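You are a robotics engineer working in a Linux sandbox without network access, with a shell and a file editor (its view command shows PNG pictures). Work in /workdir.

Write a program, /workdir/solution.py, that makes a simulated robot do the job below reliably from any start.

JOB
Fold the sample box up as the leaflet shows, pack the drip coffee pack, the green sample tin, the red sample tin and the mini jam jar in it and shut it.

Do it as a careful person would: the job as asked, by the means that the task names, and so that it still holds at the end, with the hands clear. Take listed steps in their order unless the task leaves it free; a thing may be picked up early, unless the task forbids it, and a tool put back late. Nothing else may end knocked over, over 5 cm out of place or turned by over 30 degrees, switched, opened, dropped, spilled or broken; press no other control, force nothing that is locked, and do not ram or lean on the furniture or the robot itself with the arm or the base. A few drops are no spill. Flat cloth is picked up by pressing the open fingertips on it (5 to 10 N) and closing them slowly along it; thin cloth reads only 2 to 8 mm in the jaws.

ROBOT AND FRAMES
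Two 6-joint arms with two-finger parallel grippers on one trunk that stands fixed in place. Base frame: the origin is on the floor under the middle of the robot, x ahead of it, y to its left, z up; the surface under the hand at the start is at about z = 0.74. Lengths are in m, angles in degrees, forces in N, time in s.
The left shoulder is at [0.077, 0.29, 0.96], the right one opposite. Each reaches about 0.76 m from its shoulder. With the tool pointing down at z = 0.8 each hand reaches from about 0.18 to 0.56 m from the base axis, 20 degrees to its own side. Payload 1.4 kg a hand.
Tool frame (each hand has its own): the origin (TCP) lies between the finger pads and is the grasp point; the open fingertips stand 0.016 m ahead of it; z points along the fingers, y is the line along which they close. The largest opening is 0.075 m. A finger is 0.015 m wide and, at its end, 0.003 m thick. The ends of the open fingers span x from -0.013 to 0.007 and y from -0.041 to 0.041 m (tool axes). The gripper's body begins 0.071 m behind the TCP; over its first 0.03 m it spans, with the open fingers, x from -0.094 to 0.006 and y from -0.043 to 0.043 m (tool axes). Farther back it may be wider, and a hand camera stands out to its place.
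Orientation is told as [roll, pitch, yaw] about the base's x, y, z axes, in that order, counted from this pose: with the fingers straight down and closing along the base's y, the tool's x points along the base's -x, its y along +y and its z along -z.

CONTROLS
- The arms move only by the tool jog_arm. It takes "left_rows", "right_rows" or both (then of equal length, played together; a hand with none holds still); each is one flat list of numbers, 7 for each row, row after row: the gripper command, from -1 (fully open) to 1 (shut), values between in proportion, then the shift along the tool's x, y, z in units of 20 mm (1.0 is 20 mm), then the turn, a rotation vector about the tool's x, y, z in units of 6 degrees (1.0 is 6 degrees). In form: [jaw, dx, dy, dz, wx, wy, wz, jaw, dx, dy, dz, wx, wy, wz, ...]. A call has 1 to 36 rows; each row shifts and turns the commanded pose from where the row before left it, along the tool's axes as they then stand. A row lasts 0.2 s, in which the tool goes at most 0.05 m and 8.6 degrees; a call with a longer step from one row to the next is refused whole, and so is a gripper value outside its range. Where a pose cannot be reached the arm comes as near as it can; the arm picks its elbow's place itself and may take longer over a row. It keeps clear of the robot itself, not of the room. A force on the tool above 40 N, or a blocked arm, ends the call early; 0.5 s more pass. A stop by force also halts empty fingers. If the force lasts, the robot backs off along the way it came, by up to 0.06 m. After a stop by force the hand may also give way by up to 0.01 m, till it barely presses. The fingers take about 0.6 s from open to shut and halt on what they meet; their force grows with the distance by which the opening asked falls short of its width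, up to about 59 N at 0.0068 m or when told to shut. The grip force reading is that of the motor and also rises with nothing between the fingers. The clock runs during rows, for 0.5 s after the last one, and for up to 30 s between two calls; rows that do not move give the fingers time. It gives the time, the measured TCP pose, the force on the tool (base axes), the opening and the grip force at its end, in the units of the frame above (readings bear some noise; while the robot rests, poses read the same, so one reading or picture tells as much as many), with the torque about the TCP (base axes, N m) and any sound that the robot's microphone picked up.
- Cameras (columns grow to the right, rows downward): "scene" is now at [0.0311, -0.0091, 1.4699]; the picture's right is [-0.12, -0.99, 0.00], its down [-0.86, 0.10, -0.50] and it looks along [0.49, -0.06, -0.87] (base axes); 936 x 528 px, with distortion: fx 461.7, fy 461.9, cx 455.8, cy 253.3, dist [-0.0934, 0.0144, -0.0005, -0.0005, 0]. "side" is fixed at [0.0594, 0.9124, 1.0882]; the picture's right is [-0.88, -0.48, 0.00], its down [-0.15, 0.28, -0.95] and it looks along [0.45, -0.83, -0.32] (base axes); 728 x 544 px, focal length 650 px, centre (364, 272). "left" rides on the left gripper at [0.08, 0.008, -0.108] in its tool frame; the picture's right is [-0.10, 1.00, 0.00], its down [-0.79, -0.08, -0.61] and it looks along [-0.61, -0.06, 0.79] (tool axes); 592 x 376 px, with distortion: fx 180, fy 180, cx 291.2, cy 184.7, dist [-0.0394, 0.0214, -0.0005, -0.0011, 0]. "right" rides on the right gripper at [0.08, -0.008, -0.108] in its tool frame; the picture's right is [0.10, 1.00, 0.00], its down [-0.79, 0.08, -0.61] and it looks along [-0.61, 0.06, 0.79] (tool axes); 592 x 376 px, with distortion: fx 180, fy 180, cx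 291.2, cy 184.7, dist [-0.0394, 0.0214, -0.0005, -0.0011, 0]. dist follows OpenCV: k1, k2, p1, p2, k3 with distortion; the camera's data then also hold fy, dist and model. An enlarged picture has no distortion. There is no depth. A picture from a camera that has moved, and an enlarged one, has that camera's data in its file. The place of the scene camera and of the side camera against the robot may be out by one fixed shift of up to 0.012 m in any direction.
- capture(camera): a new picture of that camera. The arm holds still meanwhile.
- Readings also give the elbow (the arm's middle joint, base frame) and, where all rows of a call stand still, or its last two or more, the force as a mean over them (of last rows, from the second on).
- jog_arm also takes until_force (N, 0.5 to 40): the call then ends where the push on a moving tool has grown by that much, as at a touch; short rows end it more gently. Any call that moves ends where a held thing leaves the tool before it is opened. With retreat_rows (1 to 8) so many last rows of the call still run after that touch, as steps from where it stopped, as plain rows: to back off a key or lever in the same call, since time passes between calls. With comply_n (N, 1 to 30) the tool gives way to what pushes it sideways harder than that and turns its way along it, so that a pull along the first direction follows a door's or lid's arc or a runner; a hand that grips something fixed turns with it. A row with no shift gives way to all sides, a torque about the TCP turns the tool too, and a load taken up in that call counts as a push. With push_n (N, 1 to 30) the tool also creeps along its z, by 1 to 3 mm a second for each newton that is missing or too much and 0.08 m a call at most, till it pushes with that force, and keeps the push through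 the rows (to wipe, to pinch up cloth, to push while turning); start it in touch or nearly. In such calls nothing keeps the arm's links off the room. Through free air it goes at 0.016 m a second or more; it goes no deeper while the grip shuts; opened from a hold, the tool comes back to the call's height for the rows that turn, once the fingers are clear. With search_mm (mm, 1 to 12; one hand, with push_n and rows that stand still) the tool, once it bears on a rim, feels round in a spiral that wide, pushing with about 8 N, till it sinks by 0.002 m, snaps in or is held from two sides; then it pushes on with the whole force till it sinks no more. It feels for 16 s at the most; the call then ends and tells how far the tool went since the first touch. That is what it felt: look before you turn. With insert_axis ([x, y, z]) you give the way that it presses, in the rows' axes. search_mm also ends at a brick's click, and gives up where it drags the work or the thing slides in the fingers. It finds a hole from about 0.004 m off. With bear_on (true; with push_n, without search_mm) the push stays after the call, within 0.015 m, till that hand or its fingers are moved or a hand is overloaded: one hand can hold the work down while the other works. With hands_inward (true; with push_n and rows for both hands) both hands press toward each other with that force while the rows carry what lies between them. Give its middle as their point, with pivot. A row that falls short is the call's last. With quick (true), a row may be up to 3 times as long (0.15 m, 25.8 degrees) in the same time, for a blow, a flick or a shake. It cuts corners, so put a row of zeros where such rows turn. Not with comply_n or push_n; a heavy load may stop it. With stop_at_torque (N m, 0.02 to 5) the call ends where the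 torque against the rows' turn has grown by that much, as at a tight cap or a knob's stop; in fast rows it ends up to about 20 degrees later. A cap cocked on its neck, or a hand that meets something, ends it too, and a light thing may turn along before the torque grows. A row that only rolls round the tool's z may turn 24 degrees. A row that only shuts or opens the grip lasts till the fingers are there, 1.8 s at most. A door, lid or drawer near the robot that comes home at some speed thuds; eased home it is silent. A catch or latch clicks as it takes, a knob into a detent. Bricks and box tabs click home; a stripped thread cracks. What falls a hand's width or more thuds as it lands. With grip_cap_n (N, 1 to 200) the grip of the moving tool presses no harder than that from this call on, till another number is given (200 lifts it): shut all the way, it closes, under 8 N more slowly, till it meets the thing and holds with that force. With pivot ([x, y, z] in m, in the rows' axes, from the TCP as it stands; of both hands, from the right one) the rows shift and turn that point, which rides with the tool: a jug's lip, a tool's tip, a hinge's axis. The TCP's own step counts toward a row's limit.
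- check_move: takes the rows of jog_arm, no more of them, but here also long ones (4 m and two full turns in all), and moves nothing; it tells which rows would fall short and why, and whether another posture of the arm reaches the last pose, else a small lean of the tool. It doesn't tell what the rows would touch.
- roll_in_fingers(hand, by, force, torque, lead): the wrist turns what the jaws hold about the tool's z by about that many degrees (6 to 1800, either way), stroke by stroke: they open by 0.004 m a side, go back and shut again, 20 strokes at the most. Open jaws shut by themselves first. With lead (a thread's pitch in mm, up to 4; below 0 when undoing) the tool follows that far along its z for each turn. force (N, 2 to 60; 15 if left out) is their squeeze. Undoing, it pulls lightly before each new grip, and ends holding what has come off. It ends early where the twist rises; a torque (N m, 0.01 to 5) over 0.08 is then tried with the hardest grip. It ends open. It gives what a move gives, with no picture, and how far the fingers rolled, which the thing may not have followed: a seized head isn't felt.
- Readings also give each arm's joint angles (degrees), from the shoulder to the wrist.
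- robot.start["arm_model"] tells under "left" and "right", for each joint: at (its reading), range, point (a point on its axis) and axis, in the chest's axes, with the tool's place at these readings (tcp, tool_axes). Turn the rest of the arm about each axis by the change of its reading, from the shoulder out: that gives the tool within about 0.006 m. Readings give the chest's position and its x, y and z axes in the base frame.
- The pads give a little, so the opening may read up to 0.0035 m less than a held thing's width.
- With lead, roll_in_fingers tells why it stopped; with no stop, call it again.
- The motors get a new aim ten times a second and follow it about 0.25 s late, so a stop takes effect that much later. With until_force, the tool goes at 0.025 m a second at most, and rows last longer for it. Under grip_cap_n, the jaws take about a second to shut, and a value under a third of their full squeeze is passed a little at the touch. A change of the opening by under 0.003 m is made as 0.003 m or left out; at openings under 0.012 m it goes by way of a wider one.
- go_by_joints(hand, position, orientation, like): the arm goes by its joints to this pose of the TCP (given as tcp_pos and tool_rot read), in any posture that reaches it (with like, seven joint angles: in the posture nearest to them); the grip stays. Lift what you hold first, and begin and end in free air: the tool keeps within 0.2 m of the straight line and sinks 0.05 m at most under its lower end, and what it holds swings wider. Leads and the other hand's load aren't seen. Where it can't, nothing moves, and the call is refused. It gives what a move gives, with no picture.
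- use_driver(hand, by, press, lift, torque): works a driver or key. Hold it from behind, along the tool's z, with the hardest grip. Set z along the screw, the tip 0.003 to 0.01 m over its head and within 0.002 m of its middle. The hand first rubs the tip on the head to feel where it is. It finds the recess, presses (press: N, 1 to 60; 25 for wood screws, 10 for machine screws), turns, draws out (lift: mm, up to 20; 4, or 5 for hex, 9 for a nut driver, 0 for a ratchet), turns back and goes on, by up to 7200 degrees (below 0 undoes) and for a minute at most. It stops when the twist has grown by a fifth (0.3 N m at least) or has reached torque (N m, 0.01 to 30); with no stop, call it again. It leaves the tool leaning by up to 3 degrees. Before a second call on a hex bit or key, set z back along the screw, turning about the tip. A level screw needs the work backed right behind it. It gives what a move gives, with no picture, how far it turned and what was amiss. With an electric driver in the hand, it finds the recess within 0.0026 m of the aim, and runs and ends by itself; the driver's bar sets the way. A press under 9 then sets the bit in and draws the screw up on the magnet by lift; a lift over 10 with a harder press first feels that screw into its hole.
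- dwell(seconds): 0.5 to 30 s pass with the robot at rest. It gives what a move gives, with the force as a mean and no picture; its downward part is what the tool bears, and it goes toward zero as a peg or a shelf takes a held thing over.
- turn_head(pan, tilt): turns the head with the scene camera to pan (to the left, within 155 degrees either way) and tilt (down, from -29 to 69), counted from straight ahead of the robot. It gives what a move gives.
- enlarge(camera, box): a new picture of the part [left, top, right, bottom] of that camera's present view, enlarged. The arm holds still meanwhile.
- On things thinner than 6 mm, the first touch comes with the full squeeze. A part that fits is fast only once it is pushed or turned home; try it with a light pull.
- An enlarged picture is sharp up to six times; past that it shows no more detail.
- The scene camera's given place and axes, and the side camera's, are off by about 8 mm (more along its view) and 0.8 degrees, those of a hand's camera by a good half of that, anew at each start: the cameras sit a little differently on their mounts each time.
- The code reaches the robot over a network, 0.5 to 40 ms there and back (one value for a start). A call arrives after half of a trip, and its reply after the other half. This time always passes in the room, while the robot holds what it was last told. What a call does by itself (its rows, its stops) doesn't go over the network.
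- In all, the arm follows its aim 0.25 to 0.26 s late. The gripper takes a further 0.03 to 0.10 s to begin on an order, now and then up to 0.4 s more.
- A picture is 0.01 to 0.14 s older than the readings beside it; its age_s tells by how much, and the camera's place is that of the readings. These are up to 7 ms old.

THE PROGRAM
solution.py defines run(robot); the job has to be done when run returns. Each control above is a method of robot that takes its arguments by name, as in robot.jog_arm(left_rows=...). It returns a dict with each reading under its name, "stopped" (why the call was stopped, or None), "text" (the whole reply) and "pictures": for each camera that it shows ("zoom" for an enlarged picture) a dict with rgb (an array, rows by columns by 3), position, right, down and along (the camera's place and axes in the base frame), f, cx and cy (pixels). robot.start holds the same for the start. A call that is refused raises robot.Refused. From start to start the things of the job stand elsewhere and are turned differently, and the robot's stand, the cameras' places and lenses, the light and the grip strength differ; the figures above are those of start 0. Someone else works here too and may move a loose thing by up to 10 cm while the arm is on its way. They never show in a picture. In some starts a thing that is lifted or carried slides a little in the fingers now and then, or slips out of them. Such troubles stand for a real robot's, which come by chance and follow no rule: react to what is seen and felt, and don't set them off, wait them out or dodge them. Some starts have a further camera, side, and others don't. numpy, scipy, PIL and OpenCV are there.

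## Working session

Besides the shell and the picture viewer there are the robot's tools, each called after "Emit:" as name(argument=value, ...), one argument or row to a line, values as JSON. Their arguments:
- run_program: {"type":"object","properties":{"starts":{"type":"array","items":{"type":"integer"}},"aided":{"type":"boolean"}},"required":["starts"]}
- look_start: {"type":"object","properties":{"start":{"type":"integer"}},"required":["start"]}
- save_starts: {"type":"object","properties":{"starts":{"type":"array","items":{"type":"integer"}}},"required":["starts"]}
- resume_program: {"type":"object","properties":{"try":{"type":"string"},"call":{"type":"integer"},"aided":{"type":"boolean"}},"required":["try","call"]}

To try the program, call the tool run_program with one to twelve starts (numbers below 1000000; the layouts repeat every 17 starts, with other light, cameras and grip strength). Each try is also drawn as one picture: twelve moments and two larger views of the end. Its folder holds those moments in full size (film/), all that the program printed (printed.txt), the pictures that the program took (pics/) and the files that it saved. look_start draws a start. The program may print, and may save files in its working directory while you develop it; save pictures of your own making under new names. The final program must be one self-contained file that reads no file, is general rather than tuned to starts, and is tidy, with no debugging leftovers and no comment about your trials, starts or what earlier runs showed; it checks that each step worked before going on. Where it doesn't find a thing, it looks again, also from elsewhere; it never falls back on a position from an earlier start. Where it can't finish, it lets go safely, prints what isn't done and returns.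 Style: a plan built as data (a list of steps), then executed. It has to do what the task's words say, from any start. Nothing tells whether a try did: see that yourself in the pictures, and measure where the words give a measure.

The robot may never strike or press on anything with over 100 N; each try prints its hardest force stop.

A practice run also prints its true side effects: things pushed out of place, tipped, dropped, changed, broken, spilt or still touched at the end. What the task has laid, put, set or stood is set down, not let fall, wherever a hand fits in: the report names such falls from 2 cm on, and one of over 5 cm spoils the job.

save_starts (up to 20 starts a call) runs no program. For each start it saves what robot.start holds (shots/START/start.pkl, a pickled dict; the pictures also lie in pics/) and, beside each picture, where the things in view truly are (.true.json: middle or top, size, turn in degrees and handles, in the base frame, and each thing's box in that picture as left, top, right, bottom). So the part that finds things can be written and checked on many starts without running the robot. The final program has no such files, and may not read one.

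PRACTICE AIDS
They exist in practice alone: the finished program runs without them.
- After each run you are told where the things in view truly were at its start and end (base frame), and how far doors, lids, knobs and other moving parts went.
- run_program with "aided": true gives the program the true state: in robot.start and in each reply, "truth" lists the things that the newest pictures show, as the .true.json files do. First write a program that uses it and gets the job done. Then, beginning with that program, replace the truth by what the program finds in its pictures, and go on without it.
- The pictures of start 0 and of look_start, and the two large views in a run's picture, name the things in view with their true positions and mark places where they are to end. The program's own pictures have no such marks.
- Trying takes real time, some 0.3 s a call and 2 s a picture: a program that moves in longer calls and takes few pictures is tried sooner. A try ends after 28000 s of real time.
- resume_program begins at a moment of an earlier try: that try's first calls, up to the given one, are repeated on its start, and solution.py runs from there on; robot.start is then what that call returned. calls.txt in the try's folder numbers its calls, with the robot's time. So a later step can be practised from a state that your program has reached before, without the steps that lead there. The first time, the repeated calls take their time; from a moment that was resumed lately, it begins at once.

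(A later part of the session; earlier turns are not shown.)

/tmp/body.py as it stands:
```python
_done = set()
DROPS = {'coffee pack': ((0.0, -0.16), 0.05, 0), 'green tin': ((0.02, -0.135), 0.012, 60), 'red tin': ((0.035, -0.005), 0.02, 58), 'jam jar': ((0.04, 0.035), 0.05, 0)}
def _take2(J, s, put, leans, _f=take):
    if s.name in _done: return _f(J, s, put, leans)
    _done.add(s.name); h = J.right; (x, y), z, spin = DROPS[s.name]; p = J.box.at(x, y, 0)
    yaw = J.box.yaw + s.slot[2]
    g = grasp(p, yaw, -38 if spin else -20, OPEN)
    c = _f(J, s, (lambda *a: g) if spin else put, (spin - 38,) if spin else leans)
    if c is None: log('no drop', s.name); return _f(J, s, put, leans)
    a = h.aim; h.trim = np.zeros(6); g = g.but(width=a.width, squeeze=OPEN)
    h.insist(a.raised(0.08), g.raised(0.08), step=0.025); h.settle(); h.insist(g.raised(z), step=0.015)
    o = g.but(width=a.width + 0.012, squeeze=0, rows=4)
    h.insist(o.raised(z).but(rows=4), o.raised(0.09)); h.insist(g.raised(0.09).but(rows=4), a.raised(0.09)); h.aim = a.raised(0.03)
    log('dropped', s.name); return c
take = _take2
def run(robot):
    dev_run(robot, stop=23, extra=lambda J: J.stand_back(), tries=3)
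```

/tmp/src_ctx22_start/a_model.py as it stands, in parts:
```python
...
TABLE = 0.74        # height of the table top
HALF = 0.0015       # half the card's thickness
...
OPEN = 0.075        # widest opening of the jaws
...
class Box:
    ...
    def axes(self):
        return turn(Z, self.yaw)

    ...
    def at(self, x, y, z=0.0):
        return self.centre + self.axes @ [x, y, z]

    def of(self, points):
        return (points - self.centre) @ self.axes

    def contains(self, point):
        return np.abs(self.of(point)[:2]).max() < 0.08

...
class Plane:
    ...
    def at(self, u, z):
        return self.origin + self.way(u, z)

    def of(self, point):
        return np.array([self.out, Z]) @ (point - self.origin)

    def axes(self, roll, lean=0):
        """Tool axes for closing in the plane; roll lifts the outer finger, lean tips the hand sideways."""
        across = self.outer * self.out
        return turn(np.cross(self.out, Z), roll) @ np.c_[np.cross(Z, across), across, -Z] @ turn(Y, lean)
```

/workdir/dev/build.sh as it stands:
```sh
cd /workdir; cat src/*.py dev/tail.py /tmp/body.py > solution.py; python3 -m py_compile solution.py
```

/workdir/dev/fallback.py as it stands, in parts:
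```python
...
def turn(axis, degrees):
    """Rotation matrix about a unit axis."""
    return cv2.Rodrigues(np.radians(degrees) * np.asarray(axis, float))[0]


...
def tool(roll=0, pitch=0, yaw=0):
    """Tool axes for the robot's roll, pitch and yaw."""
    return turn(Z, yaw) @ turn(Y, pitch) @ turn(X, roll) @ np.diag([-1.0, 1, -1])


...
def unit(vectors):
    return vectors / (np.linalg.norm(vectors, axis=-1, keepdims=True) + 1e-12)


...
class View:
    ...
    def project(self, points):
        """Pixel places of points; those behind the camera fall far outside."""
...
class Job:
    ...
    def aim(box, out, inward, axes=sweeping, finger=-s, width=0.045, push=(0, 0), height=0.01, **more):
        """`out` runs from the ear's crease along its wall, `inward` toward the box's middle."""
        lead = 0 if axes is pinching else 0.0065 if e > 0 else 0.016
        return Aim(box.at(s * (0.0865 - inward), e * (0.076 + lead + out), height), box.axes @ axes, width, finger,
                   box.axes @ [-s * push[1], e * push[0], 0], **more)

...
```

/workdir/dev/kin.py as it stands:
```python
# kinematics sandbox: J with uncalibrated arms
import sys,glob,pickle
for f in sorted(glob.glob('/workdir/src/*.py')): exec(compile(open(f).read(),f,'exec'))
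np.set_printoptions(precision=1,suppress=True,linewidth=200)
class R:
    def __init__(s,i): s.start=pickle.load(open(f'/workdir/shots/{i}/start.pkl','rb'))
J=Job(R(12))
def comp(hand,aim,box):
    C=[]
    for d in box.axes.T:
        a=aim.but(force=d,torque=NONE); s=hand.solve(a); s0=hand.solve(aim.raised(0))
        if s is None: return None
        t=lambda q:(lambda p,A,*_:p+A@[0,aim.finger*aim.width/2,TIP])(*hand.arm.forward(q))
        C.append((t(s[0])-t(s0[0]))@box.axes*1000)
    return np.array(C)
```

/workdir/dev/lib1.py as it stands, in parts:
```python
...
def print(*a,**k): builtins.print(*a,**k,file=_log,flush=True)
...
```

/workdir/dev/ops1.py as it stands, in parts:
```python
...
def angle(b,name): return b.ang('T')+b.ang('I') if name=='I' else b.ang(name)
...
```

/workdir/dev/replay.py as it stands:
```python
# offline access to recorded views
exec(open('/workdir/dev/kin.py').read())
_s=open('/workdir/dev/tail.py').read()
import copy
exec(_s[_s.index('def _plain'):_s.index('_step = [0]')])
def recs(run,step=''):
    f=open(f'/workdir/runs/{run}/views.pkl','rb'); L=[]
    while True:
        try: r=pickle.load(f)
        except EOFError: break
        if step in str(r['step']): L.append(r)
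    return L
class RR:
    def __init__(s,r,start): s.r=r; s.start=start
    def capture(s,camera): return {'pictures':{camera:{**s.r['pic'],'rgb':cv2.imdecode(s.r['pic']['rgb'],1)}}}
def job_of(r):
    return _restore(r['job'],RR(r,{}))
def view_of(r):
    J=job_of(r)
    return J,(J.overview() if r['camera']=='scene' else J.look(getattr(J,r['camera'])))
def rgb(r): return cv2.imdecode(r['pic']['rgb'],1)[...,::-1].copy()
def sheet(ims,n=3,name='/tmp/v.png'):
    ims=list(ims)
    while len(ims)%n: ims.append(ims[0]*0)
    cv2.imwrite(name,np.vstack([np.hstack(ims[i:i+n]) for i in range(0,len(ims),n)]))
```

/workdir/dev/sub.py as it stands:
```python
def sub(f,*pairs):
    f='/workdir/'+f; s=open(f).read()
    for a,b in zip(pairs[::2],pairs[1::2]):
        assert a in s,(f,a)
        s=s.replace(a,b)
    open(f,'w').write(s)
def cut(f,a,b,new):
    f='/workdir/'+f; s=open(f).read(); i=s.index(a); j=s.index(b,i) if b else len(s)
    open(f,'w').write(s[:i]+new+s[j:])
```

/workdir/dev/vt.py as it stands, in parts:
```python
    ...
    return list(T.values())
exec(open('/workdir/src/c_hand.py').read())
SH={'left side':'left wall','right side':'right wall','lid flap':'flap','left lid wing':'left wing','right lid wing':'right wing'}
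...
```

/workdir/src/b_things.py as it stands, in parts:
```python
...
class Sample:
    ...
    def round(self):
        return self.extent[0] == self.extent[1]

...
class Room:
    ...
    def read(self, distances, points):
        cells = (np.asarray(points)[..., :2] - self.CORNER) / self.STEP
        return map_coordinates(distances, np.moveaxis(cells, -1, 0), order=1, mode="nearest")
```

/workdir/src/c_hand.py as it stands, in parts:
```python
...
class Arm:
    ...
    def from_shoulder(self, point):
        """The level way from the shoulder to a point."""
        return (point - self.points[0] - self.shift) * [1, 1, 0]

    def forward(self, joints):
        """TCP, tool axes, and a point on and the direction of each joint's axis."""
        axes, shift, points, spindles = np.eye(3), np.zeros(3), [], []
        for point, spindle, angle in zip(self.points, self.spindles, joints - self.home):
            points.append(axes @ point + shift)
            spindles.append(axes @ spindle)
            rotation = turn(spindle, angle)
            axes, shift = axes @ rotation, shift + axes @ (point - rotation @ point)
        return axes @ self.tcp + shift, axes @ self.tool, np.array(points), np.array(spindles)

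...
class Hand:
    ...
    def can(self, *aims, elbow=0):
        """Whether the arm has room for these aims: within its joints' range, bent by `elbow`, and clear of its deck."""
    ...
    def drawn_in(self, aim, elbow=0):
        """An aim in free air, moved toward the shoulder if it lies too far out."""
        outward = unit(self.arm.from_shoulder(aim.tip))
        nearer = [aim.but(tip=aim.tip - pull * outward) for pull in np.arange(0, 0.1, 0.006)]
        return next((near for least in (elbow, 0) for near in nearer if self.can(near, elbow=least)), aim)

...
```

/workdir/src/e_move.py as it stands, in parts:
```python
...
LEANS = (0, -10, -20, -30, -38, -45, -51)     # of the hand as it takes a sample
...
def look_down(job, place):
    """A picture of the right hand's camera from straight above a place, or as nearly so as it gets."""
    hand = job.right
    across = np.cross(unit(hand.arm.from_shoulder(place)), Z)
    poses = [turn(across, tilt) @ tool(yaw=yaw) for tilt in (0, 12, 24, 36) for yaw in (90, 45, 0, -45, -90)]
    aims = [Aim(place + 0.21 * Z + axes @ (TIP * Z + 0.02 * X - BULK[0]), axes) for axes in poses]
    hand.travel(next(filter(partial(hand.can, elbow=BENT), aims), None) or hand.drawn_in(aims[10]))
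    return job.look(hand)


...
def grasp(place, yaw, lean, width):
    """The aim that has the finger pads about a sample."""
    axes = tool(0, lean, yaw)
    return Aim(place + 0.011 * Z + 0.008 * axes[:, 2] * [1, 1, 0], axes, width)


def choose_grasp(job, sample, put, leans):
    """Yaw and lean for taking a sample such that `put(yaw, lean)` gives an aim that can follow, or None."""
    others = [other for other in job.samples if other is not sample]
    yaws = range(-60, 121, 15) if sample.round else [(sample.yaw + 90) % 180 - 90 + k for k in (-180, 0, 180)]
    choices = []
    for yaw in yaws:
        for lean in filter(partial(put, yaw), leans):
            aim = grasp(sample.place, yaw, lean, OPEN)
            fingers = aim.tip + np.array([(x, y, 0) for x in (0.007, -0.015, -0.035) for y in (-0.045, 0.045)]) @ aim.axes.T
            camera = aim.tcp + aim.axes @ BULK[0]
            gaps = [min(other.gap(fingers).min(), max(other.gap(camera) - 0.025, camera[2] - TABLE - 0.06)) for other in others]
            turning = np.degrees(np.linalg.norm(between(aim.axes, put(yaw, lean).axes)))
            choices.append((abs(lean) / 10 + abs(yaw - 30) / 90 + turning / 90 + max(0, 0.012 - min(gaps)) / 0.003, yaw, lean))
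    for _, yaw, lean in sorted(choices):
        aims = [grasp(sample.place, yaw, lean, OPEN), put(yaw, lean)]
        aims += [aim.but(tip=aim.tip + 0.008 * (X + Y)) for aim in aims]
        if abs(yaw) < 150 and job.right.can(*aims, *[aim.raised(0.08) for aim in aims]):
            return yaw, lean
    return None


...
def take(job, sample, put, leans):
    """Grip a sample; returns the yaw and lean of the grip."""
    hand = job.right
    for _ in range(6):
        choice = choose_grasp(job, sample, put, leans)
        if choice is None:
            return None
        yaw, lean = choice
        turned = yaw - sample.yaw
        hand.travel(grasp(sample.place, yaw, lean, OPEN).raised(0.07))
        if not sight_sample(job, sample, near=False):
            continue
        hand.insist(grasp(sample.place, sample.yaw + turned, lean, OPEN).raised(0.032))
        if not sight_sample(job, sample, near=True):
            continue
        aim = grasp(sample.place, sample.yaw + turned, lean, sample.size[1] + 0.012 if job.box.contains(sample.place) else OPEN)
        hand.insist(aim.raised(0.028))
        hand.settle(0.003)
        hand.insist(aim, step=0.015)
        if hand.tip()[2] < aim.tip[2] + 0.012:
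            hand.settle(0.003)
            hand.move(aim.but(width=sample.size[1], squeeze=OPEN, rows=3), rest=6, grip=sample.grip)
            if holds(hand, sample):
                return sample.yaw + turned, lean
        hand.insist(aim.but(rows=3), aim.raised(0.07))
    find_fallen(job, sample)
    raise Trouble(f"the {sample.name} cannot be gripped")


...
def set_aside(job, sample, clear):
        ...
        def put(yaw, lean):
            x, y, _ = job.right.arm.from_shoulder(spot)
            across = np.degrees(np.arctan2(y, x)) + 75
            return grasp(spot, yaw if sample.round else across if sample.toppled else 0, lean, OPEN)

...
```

```bash
cd /workdir; cut -c1-220 runs/179_start90/log.txt | grep -v "  fit " | head -50; python3 -c "
import cv2,glob,numpy as np
F=sorted(glob.glob('runs/179_start90/pics/*scene.png')); G=sorted(glob.glob('runs/179_start90/pics/*right.png'))
ims=[cv2.imread(F[-1])[100:476,300:892], cv2.imread(G[-1]), cv2.imread(G[-4])]
cv2.imwrite('/tmp/v.png',np.hstack(ims))"
```

```text
782 resumed /workdir/runs/168_start90/steps.pkl pack the coffee pack 0.2
782 == 19 pack the coffee pack (call 561, real 771) [0.384 0.064 y-10 t0 L=89 R=89 LFe=90 RFe=90 LBe=94 RBe=96 F=90 T=79 I=100 Fl=61 LW=89 RW=86]
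811 dropped coffee pack
815   not held 0.0
815   not held 0.0
815   not held 0.0
823   coffee pack 0.79 [351.5 -98.5] moved [0.5 0. ] err [-12.5  -2.5] z0.754 t0
823   coffee pack 0.54 [ 348. -106.] moved [-3.  -7.5] err [-16. -10.] z0.754 t0
823   fallen? coffee pack False [351.5 -98.5 740. ] 168 ([0.364, -0.096, 0.754], 169.0, 0)
827   coffee pack 0.88 [349.3 -97.2] moved [-1.2  0.3] err [-14.7  -1.2] z0.754 t0
849 == 20 pack the green tin (call 608, real 827) [0.384 0.064 y-10 t0 L=89 R=89 LFe=90 RFe=90 LBe=91 RBe=96 F=90 T=79 I=100 Fl=61 LW=89 RW=86]
876 dropped green tin
879   not held 0.0
879   not held 0.0
879   not held 0.0
886   green tin 0.62 [374.  -41.5] moved [-0.5  5. ] err [-12.    2.5] z0.754 t0
886   fallen? green tin False [374. -47. 740.] 0 ([0.386, -0.044, 0.754], 101.0, 0)
934   green tin 0.62 [375.  -41.5] moved [0.5 5. ] err [-11.    2.5] z0.754 t0
934   fallen? green tin False [374.5 -47.  740. ] 0 ([0.386, -0.044, 0.754], 101.0, 0)
934 FAILED Trouble('the green tin cannot be gripped') [('pack', 1919), ('carry', 1409), ('_take2', 2304), ('_take', 2297), ('take', 1389)] [0.385 0.065 y-10 t0 L=89 R=89 LFe=90 RFe=90 LBe=91 RBe=96 F=90 T=79 I=100 Fl=61 
942 == 20 pack the green tin (call 686, real 901) [0.385 0.065 y-10 t0 L=89 R=89 LFe=90 RFe=90 LBe=91 RBe=96 F=90 T=79 I=100 Fl=61 LW=89 RW=86]
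991   green tin 0.62 [374.5 -41.5] moved [0. 5.] err [-11.5   2.5] z0.754 t0
991   fallen? green tin False [374. -47. 740.] 0 ([0.386, -0.044, 0.754], 101.0, 0)
991 FAILED Trouble('the green tin cannot be gripped') [('pack', 1919), ('carry', 1409), ('_take2', 2304), ('_take', 2297), ('take', 1389)] [0.385 0.065 y-10 t0 L=89 R=89 LFe=90 RFe=90 LBe=91 RBe=96 F=90 T=79 I=100 Fl=61 
999 == 20 pack the green tin (call 744, real 950) [0.385 0.065 y-10 t0 L=89 R=89 LFe=90 RFe=90 LBe=91 RBe=96 F=90 T=79 I=100 Fl=61 LW=89 RW=86]
1048   green tin 0.62 [374.5 -42. ] moved [0.  4.5] err [-11.5   2. ] z0.754 t0
1048   fallen? green tin False [374. -47. 740.] 0 ([0.386, -0.044, 0.754], 101.0, 0)
1048 FAILED Trouble('the green tin cannot be gripped') [('pack', 1919), ('carry', 1409), ('_take2', 2304), ('_take', 2297), ('take', 1389)] [0.385 0.065 y-10 t0 L=89 R=89 LFe=90 RFe=90 LBe=91 RBe=96 F=90 T=79 I=100 Fl=61
```

View /tmp/v.png

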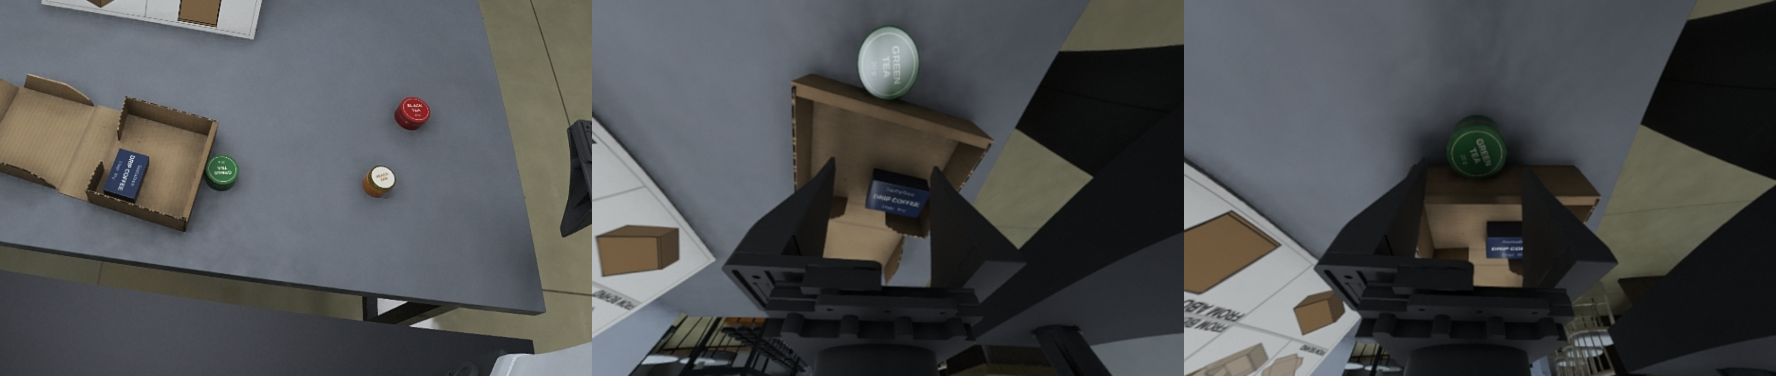

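```bash
cd /workdir; python3 - <<'EOF'
exec(open('/workdir/dev/sub.py').read())
sub('src/e_move.py','''def choose_grasp(job, sample, put, leans):''','''def opening(job, sample):
    """How wide the jaws are as they go down about a sample."""
    return sample.size[1] + 0.012 if job.box.contains(sample.place) else OPEN


def wall_gap(box, aim):
    """How far the tapering fingers and the camera keep from the box's walls, if these stand."""
    edges = [(x, side * (aim.width / 2 + 0.003 + 0.32 * back), -back)
             for back in np.arange(0, 0.07, 0.005) for x in (0.007, -0.013 - 0.92 * back) for side in (-1, 1)]
    points = box.of(aim.tip + np.array(edges + [(0.095, 0, -0.115)]) @ aim.axes.T)
    beyond = (np.abs(points[points[:, 2] < 0.055, :2]) - (0.086, 0.076)).max(1)
    return (-beyond if box.contains(aim.tip) else beyond).min() - 0.003 if box.angle["right wall"] >= 60 else np.inf


def choose_grasp(job, sample, put, leans):''',
'''            aim = grasp(sample.place, yaw, lean, OPEN)
            fingers''','''            aim = grasp(sample.place, yaw, lean, opening(job, sample))
            fingers''',
'''            choices.append((abs(lean) / 10 + abs(yaw - 30) / 90 + turning / 90 + max(0, 0.012 - min(gaps)) / 0.003, yaw, lean))''',
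'''            lack = max(0, 0.012 - min(gaps)) + max(0, 0.008 - wall_gap(job.box, aim))
            choices.append((abs(lean) / 10 + abs(yaw - 30) / 90 + turning / 90 + lack / 0.003, yaw, lean))''',
'''lean, sample.size[1] + 0.012 if job.box.contains(sample.place) else OPEN)''','''lean, opening(job, sample))''')
EOF
sh dev/build.sh; sed -n 180,193p src/a_model.py
cat > /tmp/q.py <<'EOF'
exec(open('/workdir/dev/replay.py').read())
r=[r for r in recs('179_start90','fallen green') if 'pic' in r][-1]; J=job_of(r); b=J.box
print(b.yaw)
for name in ('green tin','jam jar','coffee pack'):
    s=[x for x in J.samples if x.name==name][0]; x,y,yaw,leans=s.slot; R=s.size[1]/2; old=s.place
    put=lambda _,l: grasp(b.at(x,y,HALF),b.yaw+yaw,l,OPEN)
    for p in ((0.02,-0.081-R),(0.02,-0.095-R),(0.091+R,0),(0.1,-0.1),(-0.06,-0.081-R),(x,y),(0,-0.07+R),(0.083-R,-0.07+R),(-0.083+R,-0.07+R),(0.02,-0.02),(0.083-R,0.03)):
        s.place=b.at(*p,0); s.yaw=b.yaw
        c=choose_grasp(J,s,put,leans); c2=choose_grasp(J,s,lambda yw,l: grasp(np.array([0.45,-0.22,TABLE]),yw if s.round else 0,l,OPEN),LEANS)
        f=lambda c: c and (round(c[0]-b.yaw),c[1],round(1000*wall_gap(b,grasp(s.place,*c,opening(J,s)))))
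        print(name,np.round(p,3),f(c),f(c2))
    s.place=old
EOF
python3 /tmp/q.py
```

```text
        return turn(Z, self.yaw)

    def near(self, other, distance, degrees):
        return np.linalg.norm(self.centre - other.centre) < distance and abs(self.yaw - other.yaw) < degrees

    def at(self, x, y, z=0.0):
        return self.centre + self.axes @ [x, y, z]

    def of(self, points):
        return (points - self.centre) @ self.axes

    def contains(self, point):
        return np.abs(self.of(point)[:2]).max() < 0.08

-10.134239830747173
green tin [ 0.  -0.1] (85, -30, 1) (85, -38, 6)
green tin [ 0.  -0.1] (85, -20, 7) (85, -20, 7)
green tin [0.1 0. ] (-5, -30, -4) (-5, -30, -4)
green tin [ 0.1 -0.1] (130, 0, 17) (-20, 0, 18)
green tin [-0.1 -0.1] (70, -10, 4) (70, -10, 4)
green tin [-0. -0.] (85, 0, 0) (85, 0, 0)
green tin [ 0. -0.] (85, 0, 18) (85, 0, 18)
green tin [ 0.1 -0. ] (130, 0, -15) (130, 0, -15)
green tin [-0.1 -0. ] (70, 0, -21) (70, 0, -21)
green tin [ 0. -0.] (115, 0, 17) (115, 0, 17)
green tin [0.1 0. ] (10, -30, -4) (10, -30, -4)
jam jar [ 0.  -0.1] (85, -30, -3) (85, -45, 5)
jam jar [ 0.  -0.1] (85, -30, 11) (85, -30, 11)
jam jar [0.1 0. ] (-5, -30, -8) (-5, -30, -8)
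jam jar [ 0.1 -0.1] (-20, -20, 12) (-20, 0, 18)
jam jar [-0.1 -0.1] (85, -30, 5) (70, -10, 4)
jam jar [0. 0.] (10, -20, -7) (10, -20, -7)
jam jar [ 0. -0.] (85, -20, 2) (85, 0, 14)
jam jar [ 0.1 -0. ] (85, -20, -22) (85, -10, -23)
jam jar [-0.1 -0. ] (100, -20, -23) (55, 0, -18)
jam jar [ 0. -0.] (115, -20, 14) (115, 0, 21)
jam jar [0.1 0. ] (-5, -30, -6) (-5, -30, -6)
coffee pack [ 0.  -0.1] (0, -10, -28) (0, 0, -26)
coffee pack [ 0.  -0.1] (0, -10, -14) (0, 0, -12)
coffee pack [0.1 0. ] (0, -30, 0) (0, -30, 0)
coffee pack [ 0.1 -0.1] (0, -10, -2) (0, 0, 4)
coffee pack [-0.1 -0.1] (0, -10, -25) (0, 0, -26)
coffee pack [-0.  0.] (0, -10, -10) (0, -10, -10)
coffee pack [ 0. -0.] (0, -10, -20) (0, 0, -19)
coffee pack [ 0.1 -0. ] (0, -10, -20) (0, -10, -20)
coffee pack [-0.1 -0. ] (0, -10, -20) (0, 0, -19)
coffee pack [ 0. -0.] (0, -10, 5) (0, 0, 6)
coffee pack [0.1 0. ] (0, -30, -7) (0, -30, -7)
```

```bash
cd /workdir; grep -l "left the tool" runs/*/log.txt | while read f; do awk -v F=$(basename $(dirname $f)) '/== /{s=$4" "$5" "$6" "$7} /left the tool/{print F, "|", s, "|", $0}' $f; done | sed 's/(right hand): the held thing left the tool//; s/stopped in//' | grep -E "carry|take" | awk '!seen[substr($1,5) $3 $4 $5 $6]++' | cut -c1-120
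```

```text
140_start33 | pack the red tin | 862    !!  row 6  carry
141_start39 | pack the red tin | 865    !!  row 7  carry
141_start45 | pack the red tin | 984    !!  row 6  carry
145_start43 | pack the green tin | 815    !!  row 5  carry
145_start59 | pack the green tin | 971    !!  row 6  carry
151_start52 | pack the jam jar | 889    !!  row 5  carry
151_start54 | pack the green tin | 824    !!  row 4  carry
157_start65 | clear the work place | 137    !!  row 6  carry
162_start76 | clear the work place | 153    !!  row 6  carry
162_start81 | clear the work place | 66    !!  row 5  carry
162_start84 | pack the red tin | 984    !!  row 8  carry
162_start91 | clear the work place | 88    !!  row 5  carry
168_start108 | pack the jam jar | 936    !!  row 13  carry
176_start202 | clear the work place | 70    !!  row 6  carry
```

```bash
cd /workdir; python3 - <<'EOF'
exec(open('/workdir/dev/sub.py').read())
sub('src/e_move.py','''            fingers = aim.tip + np.array([(x, y, 0) for x in (0.007, -0.015, -0.035) for y in (-0.045, 0.045)]) @ aim.axes.T
''','''            outside = aim.width / 2 + 0.0075
            fingers = aim.tip + np.array([(x, y, 0) for x in (0.007, -0.015, -0.035) for y in (-outside, outside)]) @ aim.axes.T
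''')
sub('/tmp/body.py',"'green tin': ((0.02, -0.135), 0.012, 60), 'red tin': ((0.035, -0.005), 0.02, 58)","'green tin': ((0.02, -0.135), 0.012, 60), 'red tin': ((0.03, -0.14), 0.008, 74)",
"g = grasp(p, yaw, -38 if spin else -20, OPEN)","yaw -= 90 * (spin > 70); m = -50 if spin > 70 else -38; g = grasp(p, yaw, m if spin else -20, OPEN)","(spin - 38,)","(spin + m,)")
EOF
sh dev/build.sh; python3 /tmp/q.py | grep -E "jam|green" | tr '\n' ';'
```

```text
green tin [ 0.  -0.1] (85, -30, 1) (85, -38, 6);green tin [ 0.  -0.1] (85, -20, 7) (85, -20, 7);green tin [0.1 0. ] (-5, -30, -4) (-5, -30, -4);green tin [ 0.1 -0.1] (130, 0, 17) (-20, 0, 18);green tin [-0.1 -0.1] (70, -10, 4) (70, -10, 4);green tin [-0. -0.] (85, 0, 0) (85, 0, 0);green tin [ 0. -0.] (85, 0, 18) (85, 0, 18);green tin [ 0.1 -0. ] (130, 0, -15) (130, 0, -15);green tin [-0.1 -0. ] (70, 0, -21) (70, 0, -21);green tin [ 0. -0.] (115, 0, 17) (115, 0, 17);green tin [0.1 0. ] (10, -30, -4) (10, -30, -4);jam jar [ 0.  -0.1] (85, -30, -3) (85, -45, 5);jam jar [ 0.  -0.1] (85, -30, 11) (85, -30, 11);jam jar [0.1 0. ] (-5, -30, -8) (-5, -30, -8);jam jar [ 0.1 -0.1] (-20, -20, 12) (-20, 0, 18);jam jar [-0.1 -0.1] (85, -30, 5) (70, -10, 4);jam jar [0. 0.] (10, -20, -7) (40, -51, 2);jam jar [ 0. -0.] (85, -20, 2) (85, 0, 14);jam jar [ 0.1 -0. ] (85, -20, -22) (130, 0, -16);jam jar [-0.1 -0. ] (100, -20, -23) (40, 0, -13);jam jar [ 0. -0.] (115, -20, 14) (115, 0, 21);jam jar [0.1 0. ] (-5, -30, -6) (-5, -30, -6);Traceback (most recent call last):
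  File "<stdin>", line 6, in <module>
  File "<string>", line 2, in sub
FileNotFoundError: [Errno 2] No such file or directory: '/workdir//tmp/body.py'
```

```bash
cd /workdir; python3 - <<'EOF'
s=open('/tmp/body.py').read()
for a,b in (("'red tin': ((0.035, -0.005), 0.02, 58)","'red tin': ((0.03, -0.14), 0.008, 74)"),
("g = grasp(p, yaw, -38 if spin else -20, OPEN)","yaw -= 70 * (spin > 70); m = -50 if spin > 70 else -38; g = grasp(p, yaw, m if spin else -20, OPEN)"),("(spin - 38,)","(spin + m,)")):
    assert a in s; s=s.replace(a,b)
open('/tmp/body.py','w').write(s)
EOF
sh dev/build.sh; tail -16 solution.py | head -8
```

```text
DROPS = {'coffee pack': ((0.0, -0.16), 0.05, 0), 'green tin': ((0.02, -0.135), 0.012, 60), 'red tin': ((0.03, -0.14), 0.008, 74), 'jam jar': ((0.04, 0.035), 0.05, 0)}
def _take2(J, s, put, leans, _f=take):
    if s.name in _done: return _f(J, s, put, leans)
    _done.add(s.name); h = J.right; (x, y), z, spin = DROPS[s.name]; p = J.box.at(x, y, 0)
    yaw = J.box.yaw + s.slot[2]
    yaw -= 70 * (spin > 70); m = -50 if spin > 70 else -38; g = grasp(p, yaw, m if spin else -20, OPEN)
    c = _f(J, s, (lambda *a: g) if spin else put, (spin + m,) if spin else leans)
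    if c is None: log('no drop', s.name); return _f(J, s, put, leans)
```

Emit:
resume_program(
  try="168_start90",
  call=561,
  aided=true,
)

```text
start 90: the program ran to its end; ended at 1103 s after 230 calls; force stops 0; side effects: mini jam jar was let fall 3 cm into its place; picture: runs/180_start90/film.png
truly, at the start (base frame, m): sample box middle [0.428, 0.017, 0.741], turned -19.0 degrees; drip coffee pack middle [0.536, -0.227, 0.754], turned -85.0 degrees; sample box inside top [0.428, 0.018, 0.743], turned -19.0 degrees; sample tin middle [0.306, -0.239, 0.754], turned 66.0 degrees; sample tin middle [0.651, -0.175, 0.754], turned -82.0 degrees; mini jam jar middle [0.404, -0.294, 0.757], turned -66.0 degrees; sample box left side middle [0.323, 0.053, 0.741], turned to 0.0 degrees (shut 90.0, open 0.0); sample box left front ear middle [0.288, -0.046, 0.741], turned to -0.0 degrees (shut 90.0, open 0.0); sample box left back ear middle [0.357, 0.151, 0.741], turned to 0.0 degrees (shut 90.0, open 0.0); sample box front wall middle [0.393, -0.082, 0.741], turned to -0.0 degrees (shut 90.0, open 0.0); sample box wall top middle [0.384, -0.109, 0.741], turned to -0.0 degrees (shut 90.0, open 0.0); sample box back wall middle [0.462, 0.115, 0.741], turned to -0.0 degrees (shut 90.0, open 0.0); sample box inner wall middle [0.375, -0.135, 0.741], turned to -0.0 degrees (shut 90.0, open 0.0); sample box left lid wing middle [0.401, 0.245, 0.741], turned to 0.0 degrees (shut 90.0, open 0.0); sample box right side middle [0.533, -0.02, 0.741], turned to 0.0 degrees (shut 90.0, open 0.0); sample box lid middle [0.495, 0.208, 0.741], turned to 0.0 degrees (shut 90.0, open 0.0)
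truly, at the end (base frame, m): sample box middle [0.397, 0.066, 0.741], turned -13.0 degrees; drip coffee pack middle [0.371, 0.103, 0.757], turned 166.0 degrees; sample box inside top [0.397, 0.067, 0.743], turned -13.0 degrees; sample tin middle [0.355, 0.049, 0.758], turned 102.0 degrees; sample tin middle [0.423, 0.033, 0.758], turned -71.0 degrees; mini jam jar middle [0.445, 0.094, 0.76], turned -35.0 degrees; sample box left lid wing middle [0.364, 0.286, 0.761], turned to 89.1 degrees (shut 90.0, open 0.0); sample box lid flap middle [0.463, 0.345, 0.76], turned to 61.3 degrees (shut 90.0, open 0.0); sample box lid middle [0.444, 0.263, 0.742], turned to -0.0 degrees (shut 90.0, open 0.0); sample box left back ear middle [0.357, 0.152, 0.767], turned to 91.9 degrees (shut 90.0, open 0.0); sample box right lid wing middle [0.525, 0.247, 0.761], turned to 86.3 degrees (shut 90.0, open 0.0); sample box back wall middle [0.421, 0.167, 0.742], turned to 0.0 degrees (shut 90.0, open 0.0); sample box left side middle [0.312, 0.086, 0.767], turned to 88.8 degrees (shut 90.0, open 0.0)
truly, parts that move: sample box left side turns from 90 (shut) to 0 (open) degrees: 0 at the start, 0 to 88.8 on the way, 88.8 at the end; sample box left front ear turns from 90 (shut) to 0 (open) degrees: -0 at the start, -0 to 89.6 on the way, 89.6 at the end; sample box left back ear turns from 90 (shut) to 0 (open) degrees: 0 at the start, 0 to 93.9 on the way, 91.9 at the end; sample box front wall turns from 90 (shut) to 0 (open) degrees: -0 at the start, -0 to 89.5 on the way, 89.5 at the end; sample box wall top turns from 90 (shut) to 0 (open) degrees: -0 at the start, -0 to 79.4 on the way, 79.4 at the end; sample box back wall turns from 90 (shut) to 0 (open) degrees: -0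 at the start, -0 to -0 on the way, 0 at the end; sample box inner wall turns from 90 (shut) to 0 (open) degrees: -0 at the start, -0 to 99.6 on the way, 99.6 at the end; sample box left lid wing turns from 90 (shut) to 0 (open) degrees: 0 at the start, 0 to 89.1 on the way, 89.1 at the end
The coffee pack has slipped out of the fingers; looking for it.
The green tin has slipped out of the fingers; looking for it.
The red tin has slipped out of the fingers; looking for it.
The jam jar has slipped out of the fingers; looking for it.
```

```bash
cd /workdir; cut -c1-170 runs/180_start90/log.txt | grep -vE "  fit |not held" | head -50; python3 -c "
import cv2,glob,numpy as np
F=sorted(glob.glob('runs/180_start90/pics/*scene.png'))
exec(open('/workdir/dev/replay.py').read())
L=[r for r in recs('180_start90','fallen') if r.get('camera')=='right']
sheet([rgb(r) for r in L][:7]+[cv2.imread(F[-1])[100:476,300:892]],4); im=cv2.imread('/tmp/v.png'); cv2.imwrite('/tmp/v.png',cv2.resize(im,None,fx=0.75,fy=0.75))"
```

```text
782 resumed /workdir/runs/179_start90/steps.pkl pack the coffee pack 0.0
782 == 19 pack the coffee pack (call 561, real 0) [0.384 0.064 y-10 t0 L=89 R=89 LFe=90 RFe=90 LBe=94 RBe=96 F=90 T=79 I=100 Fl=61 LW=89 RW=86]
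811 dropped coffee pack
823   coffee pack 0.77 [351.  -97.5] moved [1. 0.] err [-12.   -2.5] z0.754 t0
823   coffee pack 0.50 [ 347.5 -105.5] moved [-2.5 -8. ] err [-15.5 -10.5] z0.754 t0
823   fallen? coffee pack False [351.  -97.5 740. ] 170 ([0.363, -0.095, 0.754], 170.0, 0)
827   coffee pack 0.88 [347.9 -96.4] moved [-1.1  0.6] err [-15.1  -1.4] z0.754 t0
849 == 20 pack the green tin (call 609, real 56) [0.384 0.064 y-10 t0 L=89 R=89 LFe=90 RFe=90 LBe=92 RBe=96 F=90 T=79 I=100 Fl=61 LW=89 RW=86]
898 dropped green tin
908   green tin 0.60 [385.5 -42.5] moved [1.  5.5] err [-10.5   2.5] z0.754 t0
908   fallen? green tin False [384.5 -48.  740. ] 0 ([0.396, -0.045, 0.754], 100.0, 0)
932 == 21 pack the red tin (call 672, real 127) [0.397 0.066 y-13 t0 L=89 R=90 LFe=90 RFe=90 LBe=92 RBe=96 F=90 T=79 I=100 Fl=61 LW=89 RW=86]
962 dropped red tin
970   red tin 1.00 [390. -79.] moved [ 3. -3.] err [-7. -4.] z0.766 t89
973   red tin 0.58 [390.5 -78.5] moved [0.5 0.5] err [-6.5 -3.5] z0.766 t89
973   red tin 1.00 [385.5 -79. ] moved [-4.5  0. ] err [-11.5  -4. ] z0.766 t89
973   fallen? red tin True [385.5 -79.  740. ] 188 ([0.397, -0.075, 0.766], -90.0, 89)
976   red tin 1.00 [382.5 -77.5] moved [-3.   1.5] err [-14.5  -2.5] z0.766 t89
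977   red tin 1.00 [382.  -75.5] moved [-0.5  2. ] err [-15.   -0.5] z0.766 t89
984   took red tin [  8. -30.] 50 [  0.  -30.   92.4] [ 384.6 -196.   751. ]
999   red tin 0.79 [ 385.5 -199.5] moved [4.5 2.5] err [-7.5 -3.5] z0.766 t89
1001   red tin 0.58 [ 381. -204.] moved [-4.5 -4.5] err [-12.  -8.] z0.766 t89
1001   red tin 1.00 [ 381. -200.] moved [-4.5 -0.5] err [-12.  -4.] z0.766 t89
1001   fallen? red tin True [ 381. -200.  740.] 271 ([0.393, -0.196, 0.766], -6.0, 89)
1004   red tin 1.00 [ 381.5 -204.5] moved [ 0.5 -4.5] err [-11.5  -8.5] z0.766 t89
1005   red tin 1.00 [ 381.2 -203.8] moved [-0.3  0.7] err [-11.8  -7.8] z0.766 t89
1012   took red tin [ 91. -40.] 51 [-0.  22.  91.4] [ 381.3 -206.8  749.5]
1027   red tin 0.62 [ 382.5 -193. ] moved [-1.   2.5] err [-13.5   0. ] z0.755 t0
1027   fallen? red tin False [ 384. -198.  740.] 271 ([0.396, -0.193, 0.755], -87.0, 0)
1051 == 22 pack the jam jar (call 758, real 222) [0.397 0.066 y-13 t0 L=89 R=90 LFe=90 RFe=90 LBe=92 RBe=96 F=90 T=79 I=100 Fl=61 LW=89 RW=86]
1085 dropped jam jar
1097   jam jar 0.75 [428.5  91.5] moved [-6.  0.] err [-16.5  -2.5] z0.76 t0
1097   fallen? jam jar False [430.  92. 740.] 0 ([0.445, 0.094, 0.76], -35.0, 0)
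1100 == 23 shut the lid (call 788, real 259) [0.397 0.066 y-13 t0 L=89 R=90 LFe=90 RFe=90 LBe=92 RBe=96 F=90 T=79 I=100 Fl=61 LW=89 RW=86]
```

View /tmp/v.png

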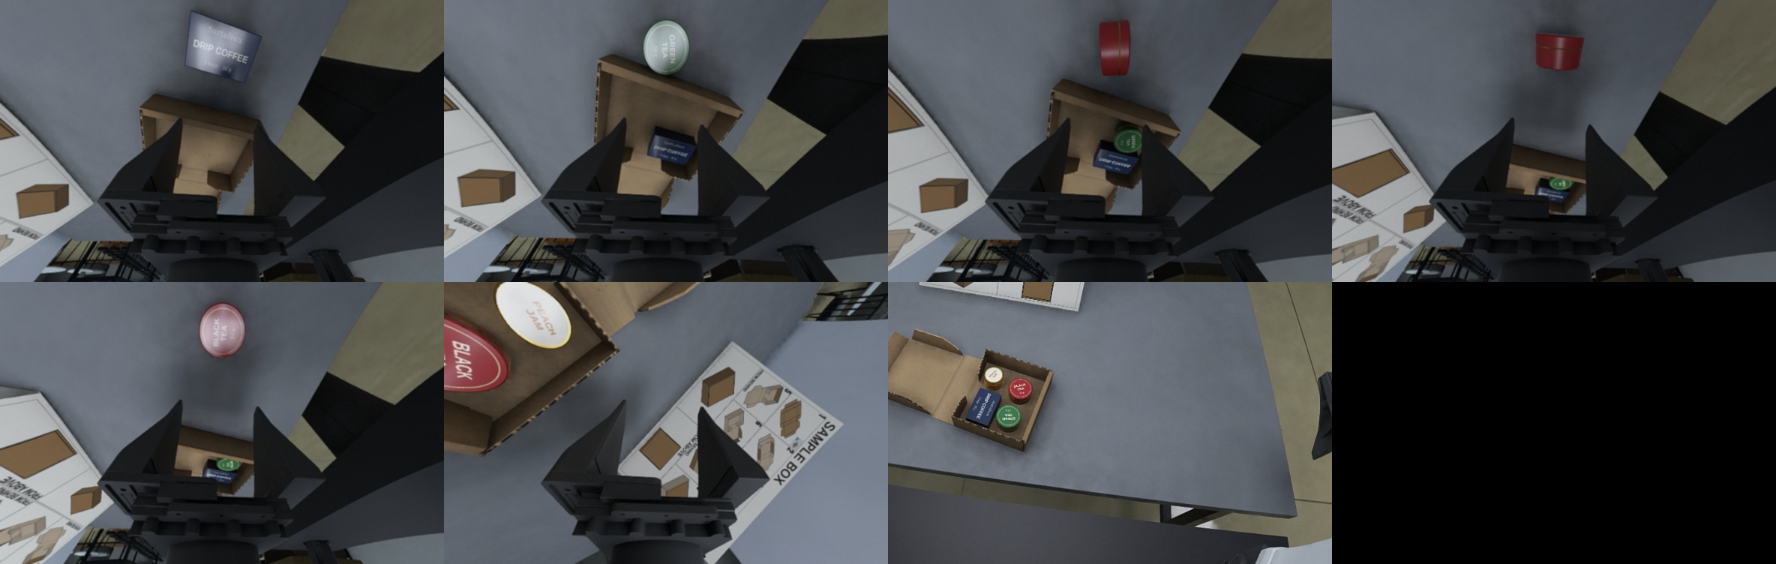

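```bash
cd /workdir; python3 - <<'EOF'
exec(open('/workdir/dev/sub.py').read())
sub('src/c_hand.py','''    def forward(self, joints):''','''    def heading(self, point):
        x, y, _ = self.from_shoulder(point)
        return np.degrees(np.arctan2(y, x))

    def forward(self, joints):''')
sub('src/e_move.py','''            x, y, _ = job.right.arm.from_shoulder(spot)
            across = np.degrees(np.arctan2(y, x)) + 75
            return''','''            across = job.right.arm.heading(spot) + 75
            return''',
'''    across = np.cross(unit(hand.arm.from_shoulder(place)), Z)
    poses = [turn(across, tilt) @ tool(yaw=yaw) for tilt in (0, 12, 24, 36) for yaw in (90, 45, 0, -45, -90)]
''','''    poses = [turn(Z, hand.arm.heading(place)) @ turn(Y, -tilt) @ tool(yaw=yaw) for tilt in (0, 12, 24, 36) for yaw in (90, -90)]
''','''None) or hand.drawn_in(aims[10]))''','''hand.drawn_in(aims[-1])))''')
EOF
sh dev/build.sh; cat > /tmp/q.py <<'EOF'
exec(open('/workdir/dev/replay.py').read())
for run in ('176_start200','176_start203'):
  r=[r for r in recs(run,'snap') if r.get('camera')=='right'][1]; J,v=view_of(r); h=J.right; got=[]
  h.travel=lambda a: got.append(a); J.look=lambda h: None
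  for y in np.arange(-0.44,0.2,0.08):
    row=''
    for x in np.arange(0.22,0.72,0.06):
        p=np.array([x,y,TABLE]); look_down(J,p); a=got[-1]
        v.eye,v.axes=a.tcp+a.axes@v.mounted[0],a.axes@v.mounted[1]; px=v.project(p+0.03*Z)
        row+=f"{'#' if h.can(a) else '.'}{np.degrees(np.arccos(-a.axes[2,2])):2.0f} {np.linalg.norm((v.eye-p)[:2])*1000:3.0f} {px[0]:3.0f},{px[1]:3.0f} |"
    print(f'{y:5.2f}',row)
EOF
python3 /tmp/q.py
```

```text
-0.44 # 0  21 297, 76 |# 0  21 297, 76 |# 0  21 297, 76 |# 0  21 297, 76 |# 0  21 297, 76 |# 0  21 297, 76 |#24  21 386, 89 |#36  21 145, 66 |#36  54 209, 73 |
-0.36 # 0  21 297, 76 |# 0  21 297, 76 |# 0  21 297, 76 |# 0  21 297, 76 |# 0  21 297, 76 |# 0  21 297, 76 |#12  21 340, 81 |#36  21 437, 98 |#36  43 193, 71 |
-0.28 # 0  21 297, 76 |# 0  21 297, 76 |# 0  21 297, 76 |# 0  21 297, 76 |# 0  21 297, 76 |# 0  21 297, 76 |#12  21 340, 81 |#36  21 437, 98 |#36  43 193, 71 |
-0.20 # 0  21 297, 76 |# 0  21 297, 76 |# 0  21 297, 76 |# 0  21 297, 76 |# 0  21 297, 76 |# 0  21 297, 76 |#12  21 340, 81 |#36  21 145, 66 |#36  48 202, 72 |
-0.12 # 0  21 297, 76 |# 0  21 297, 76 |# 0  21 297, 76 |# 0  21 297, 76 |# 0  21 297, 76 |# 0  21 297, 76 |#24  21 386, 89 |#36  21 145, 66 |#36  65 224, 75 |
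-0.04 # 0  21 297, 76 |# 0  21 297, 76 |# 0  21 297, 76 |# 0  21 297, 76 |# 0  21 297, 76 |#24  21 386, 89 |#36  21 437, 98 |#36  43 193, 71 |#36  94 256, 78 |
 0.04 # 0  21 297, 76 |# 0  21 297, 76 |# 0  21 297, 76 |# 0  21 297, 76 |#24  21 386, 89 |#36  21 437, 98 |#36  32 176, 70 |#36  77 238, 76 |.36  21 145, 66 |
 0.12 # 0  21 297, 76 |# 0  21 297, 76 |#12  21 340, 81 |#24  21 386, 89 |#36  21 145, 66 |#36  32 176, 69 |#36  77 238, 76 |.36  21 145, 66 |.36  21 145, 66 |
-0.44 # 0  21 297, 76 |# 0  21 297, 76 |# 0  21 297, 76 |# 0  21 297, 76 |# 0  21 297, 76 |#12  21 340, 82 |#36  21 437, 99 |#36  28 166, 68 |#36  82 244, 77 |
-0.36 # 0  21 297, 76 |# 0  21 297, 76 |# 0  21 297, 76 |# 0  21 297, 76 |# 0  21 297, 76 |# 0  21 297, 76 |#24  21 386, 89 |#36  21 145, 66 |#36  70 231, 75 |
-0.28 # 0  21 297, 76 |# 0  21 297, 76 |# 0  21 297, 76 |# 0  21 297, 76 |# 0  21 297, 76 |# 0  21 297, 76 |#24  21 386, 89 |#36  21 145, 66 |#36  70 231, 75 |
-0.20 # 0  21 297, 76 |# 0  21 297, 76 |# 0  21 297, 76 |# 0  21 297, 76 |# 0  21 297, 76 |# 0  21 297, 76 |#24  21 386, 89 |#36  24 156, 67 |#36  76 238, 76 |
-0.12 # 0  21 297, 76 |# 0  21 297, 76 |# 0  21 297, 76 |# 0  21 297, 76 |# 0  21 297, 76 |#12  21 340, 82 |#36  21 437, 99 |#36  37 185, 71 |#36  94 256, 78 |
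-0.04 # 0  21 297, 76 |# 0  21 297, 76 |# 0  21 297, 76 |# 0  21 297, 76 |#12  21 340, 82 |#24  21 386, 89 |#36  21 145, 66 |#36  65 224, 75 |.36  21 145, 66 |
 0.04 # 0  21 297, 76 |# 0  21 297, 76 |# 0  21 297, 76 |#12  21 340, 82 |#24  21 386, 89 |#36  21 145, 66 |#36  53 210, 73 |#36 100 262, 78 |.36  21 145, 66 |
 0.12 # 0  21 297, 76 |#12  21 340, 82 |#24  21 386, 89 |#36  21 437, 99 |#36  21 145, 66 |#36  53 210, 73 |#36 100 262, 78 |.36  21 145, 66 |.36  21 145, 66 |
```

```bash
cd /workdir; cat src/*.py | diff dev/final_174.py - | grep -E '^[>]' | cut -c3- | awk 'length>135{print "LONG", length} {print}'; echo 'def run(robot): dev_run(robot, tries=3)' > /tmp/body.py; sh dev/build.sh
```

```text
    toppled: bool = False   # by a quarter turn, so that its top points along its yaw

    @property
    def extent(self):
        return self.size[::-1] if self.toppled else self.size
        return self.extent[0] == self.extent[1]
        return self.size[0] / 2 if self.round else np.hypot(*self.extent[:2]) / 2
        """Corners about the middle of the place that it covers."""
        length, width, height = self.size
        ring = ray(np.arange(0, 360, 10)).T if length == width else np.array([(1, 1), (-1, 1), (-1, -1), (1, -1)])
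        ring = np.c_[ring * (length, width) / 2, np.zeros(len(ring))]
        corners = np.r_[ring, ring + 0.65 * height * Z, self.neck * ring + height * Z]
        if self.toppled:
            corners = (corners - height / 2 * Z) @ turn(Y, 90).T + length / 2 * Z
        return corners @ turn(Z, yaw).T
        return (np.abs(local) - np.array(self.extent[:2]) / 2).max(-1)
        if sample.toppled:
            score = np.maximum(score, mean(tinted * (view.from_above(view.colour[..., 0], grid) > 3 * blue), 0.024))
    def heading(self, point):
        x, y, _ = self.from_shoulder(point)
        return np.degrees(np.arctan2(y, x))

TIPPING = (22, -40)                           # from one of these leans to the other, it stands a toppled one up
def look_down(job, place):
    """A picture of the right hand's camera from straight above a place, or as nearly so as it gets."""
    hand = job.right
    poses = [turn(Z, hand.arm.heading(place)) @ turn(Y, -tilt) @ tool(yaw=yaw) for tilt in (0, 12, 24, 36) for yaw in (90, -90)]
    aims = [Aim(place + 0.21 * Z + axes @ (TIP * Z + 0.02 * X - BULK[0]), axes) for axes in poses]
    hand.travel(next(filter(partial(hand.can, elbow=BENT), aims), hand.drawn_in(aims[-1])))
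    return job.look(hand)


def find_fallen(job, sample):
    """Find a sample that may have toppled, and tell from above how it lies.

    A lying one shows its coloured side, and on that a golden rim near its top."""
    sample.toppled, lying = False, replace(sample, toppled=True)
    try:
        find_samples(job, [sample])
        lying.place = sample.place
    except Trouble:
        find_samples(job, [lying])
        sample.place = lying.place
    view = look_down(job, sample.place)
    standing, share = (fit_sample(view, form, 0.024, 90) for form in (sample, lying))
    ridge = table_grid((-0.01, 0.0105), (-0.01, 0.0105), 0.001, lying.extent[2]) @ turn(Z, lying.yaw).T + lying.place
    red, green, blue = np.moveaxis(view.from_above(view.colour, ridge), -1, 0) + 0.01
    if share + 0.4 * sample.tint(red, green, blue).mean() > max(standing, 0.75) + 0.25:
        rim = np.abs(np.log(red / green)).mean(1).argmin()
        sample.toppled, sample.place, sample.yaw = True, lying.place, lying.yaw + 180 * (rim < len(ridge) / 2)


def opening(job, sample):
    """How wide the jaws are as they go down about a sample."""
    return sample.size[1] + 0.012 if job.box.contains(sample.place) else OPEN


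def wall_gap(box, aim):
    """How far the tapering fingers and the camera keep from the box's walls, if these stand."""
    edges = [(x, side * (aim.width / 2 + 0.003 + 0.32 * back), -back)
             for back in np.arange(0, 0.07, 0.005) for x in (0.007, -0.013 - 0.92 * back) for side in (-1, 1)]
    points = box.of(aim.tip + np.array(edges + [(0.095, 0, -0.115)]) @ aim.axes.T)
    beyond = (np.abs(points[points[:, 2] < 0.055, :2]) - (0.086, 0.076)).max(1)
    return (-beyond if box.contains(aim.tip) else beyond).min() - 0.003 if box.angle["right wall"] >= 60 else np.inf


    """Yaw and lean for taking a sample such that `put(yaw, lean)` gives an aim that can follow, or None."""
        for lean in filter(partial(put, yaw), leans):
            aim = grasp(sample.place, yaw, lean, opening(job, sample))
            outside = aim.width / 2 + 0.0075
            fingers = aim.tip + np.array([(x, y, 0) for x in (0.007, -0.015, -0.035) for y in (-outside, outside)]) @ aim.axes.T
            lack = max(0, 0.012 - min(gaps)) + max(0, 0.008 - wall_gap(job.box, aim))
            choices.append((abs(lean) / 10 + abs(yaw - 30) / 90 + turning / 90 + lack / 0.003, yaw, lean))
        aim = grasp(sample.place, sample.yaw + turned, lean, opening(job, sample))
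    find_fallen(job, sample)
        find_fallen(job, sample)
def within_reach(job, place, reach=0.51):
    return np.linalg.norm(job.right.arm.from_shoulder(place)) < reach
    """Carry a sample to a roomy spot of the table for which `clear` holds; a toppled one is laid across the arm."""
            across = job.right.arm.heading(spot) + 75
            return grasp(spot, yaw if sample.round else across if sample.toppled else 0, lean, OPEN)
def stand_up(job, sample):
    """If a sample has toppled, lay it where the hand can lean both ways, and tip it onto its foot there."""
    def put(yaw, lean):
        top_ahead = cos(yaw - sample.yaw) > 0
        return grasp(sample.place, yaw, sum(TIPPING) - lean, OPEN) if top_ahead == (lean > 0) else None

    for _ in range(3):
        if sample.toppled:
            set_aside(job, sample, lambda place: within_reach(job, place, 0.42) and place[1] < -0.18)
            find_fallen(job, sample)
        if sample.toppled:
            carry(job, sample, put, TIPPING)
            find_fallen(job, sample)
    if sample.toppled:
        raise Trouble(f"the {sample.name} cannot be stood up")


        for sample in job.samples:
            stand_up(job, sample)
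    if sample.toppled or not job.box.contains(sample.place):
    find_fallen(job, sample)
        stand_up(job, sample)
```

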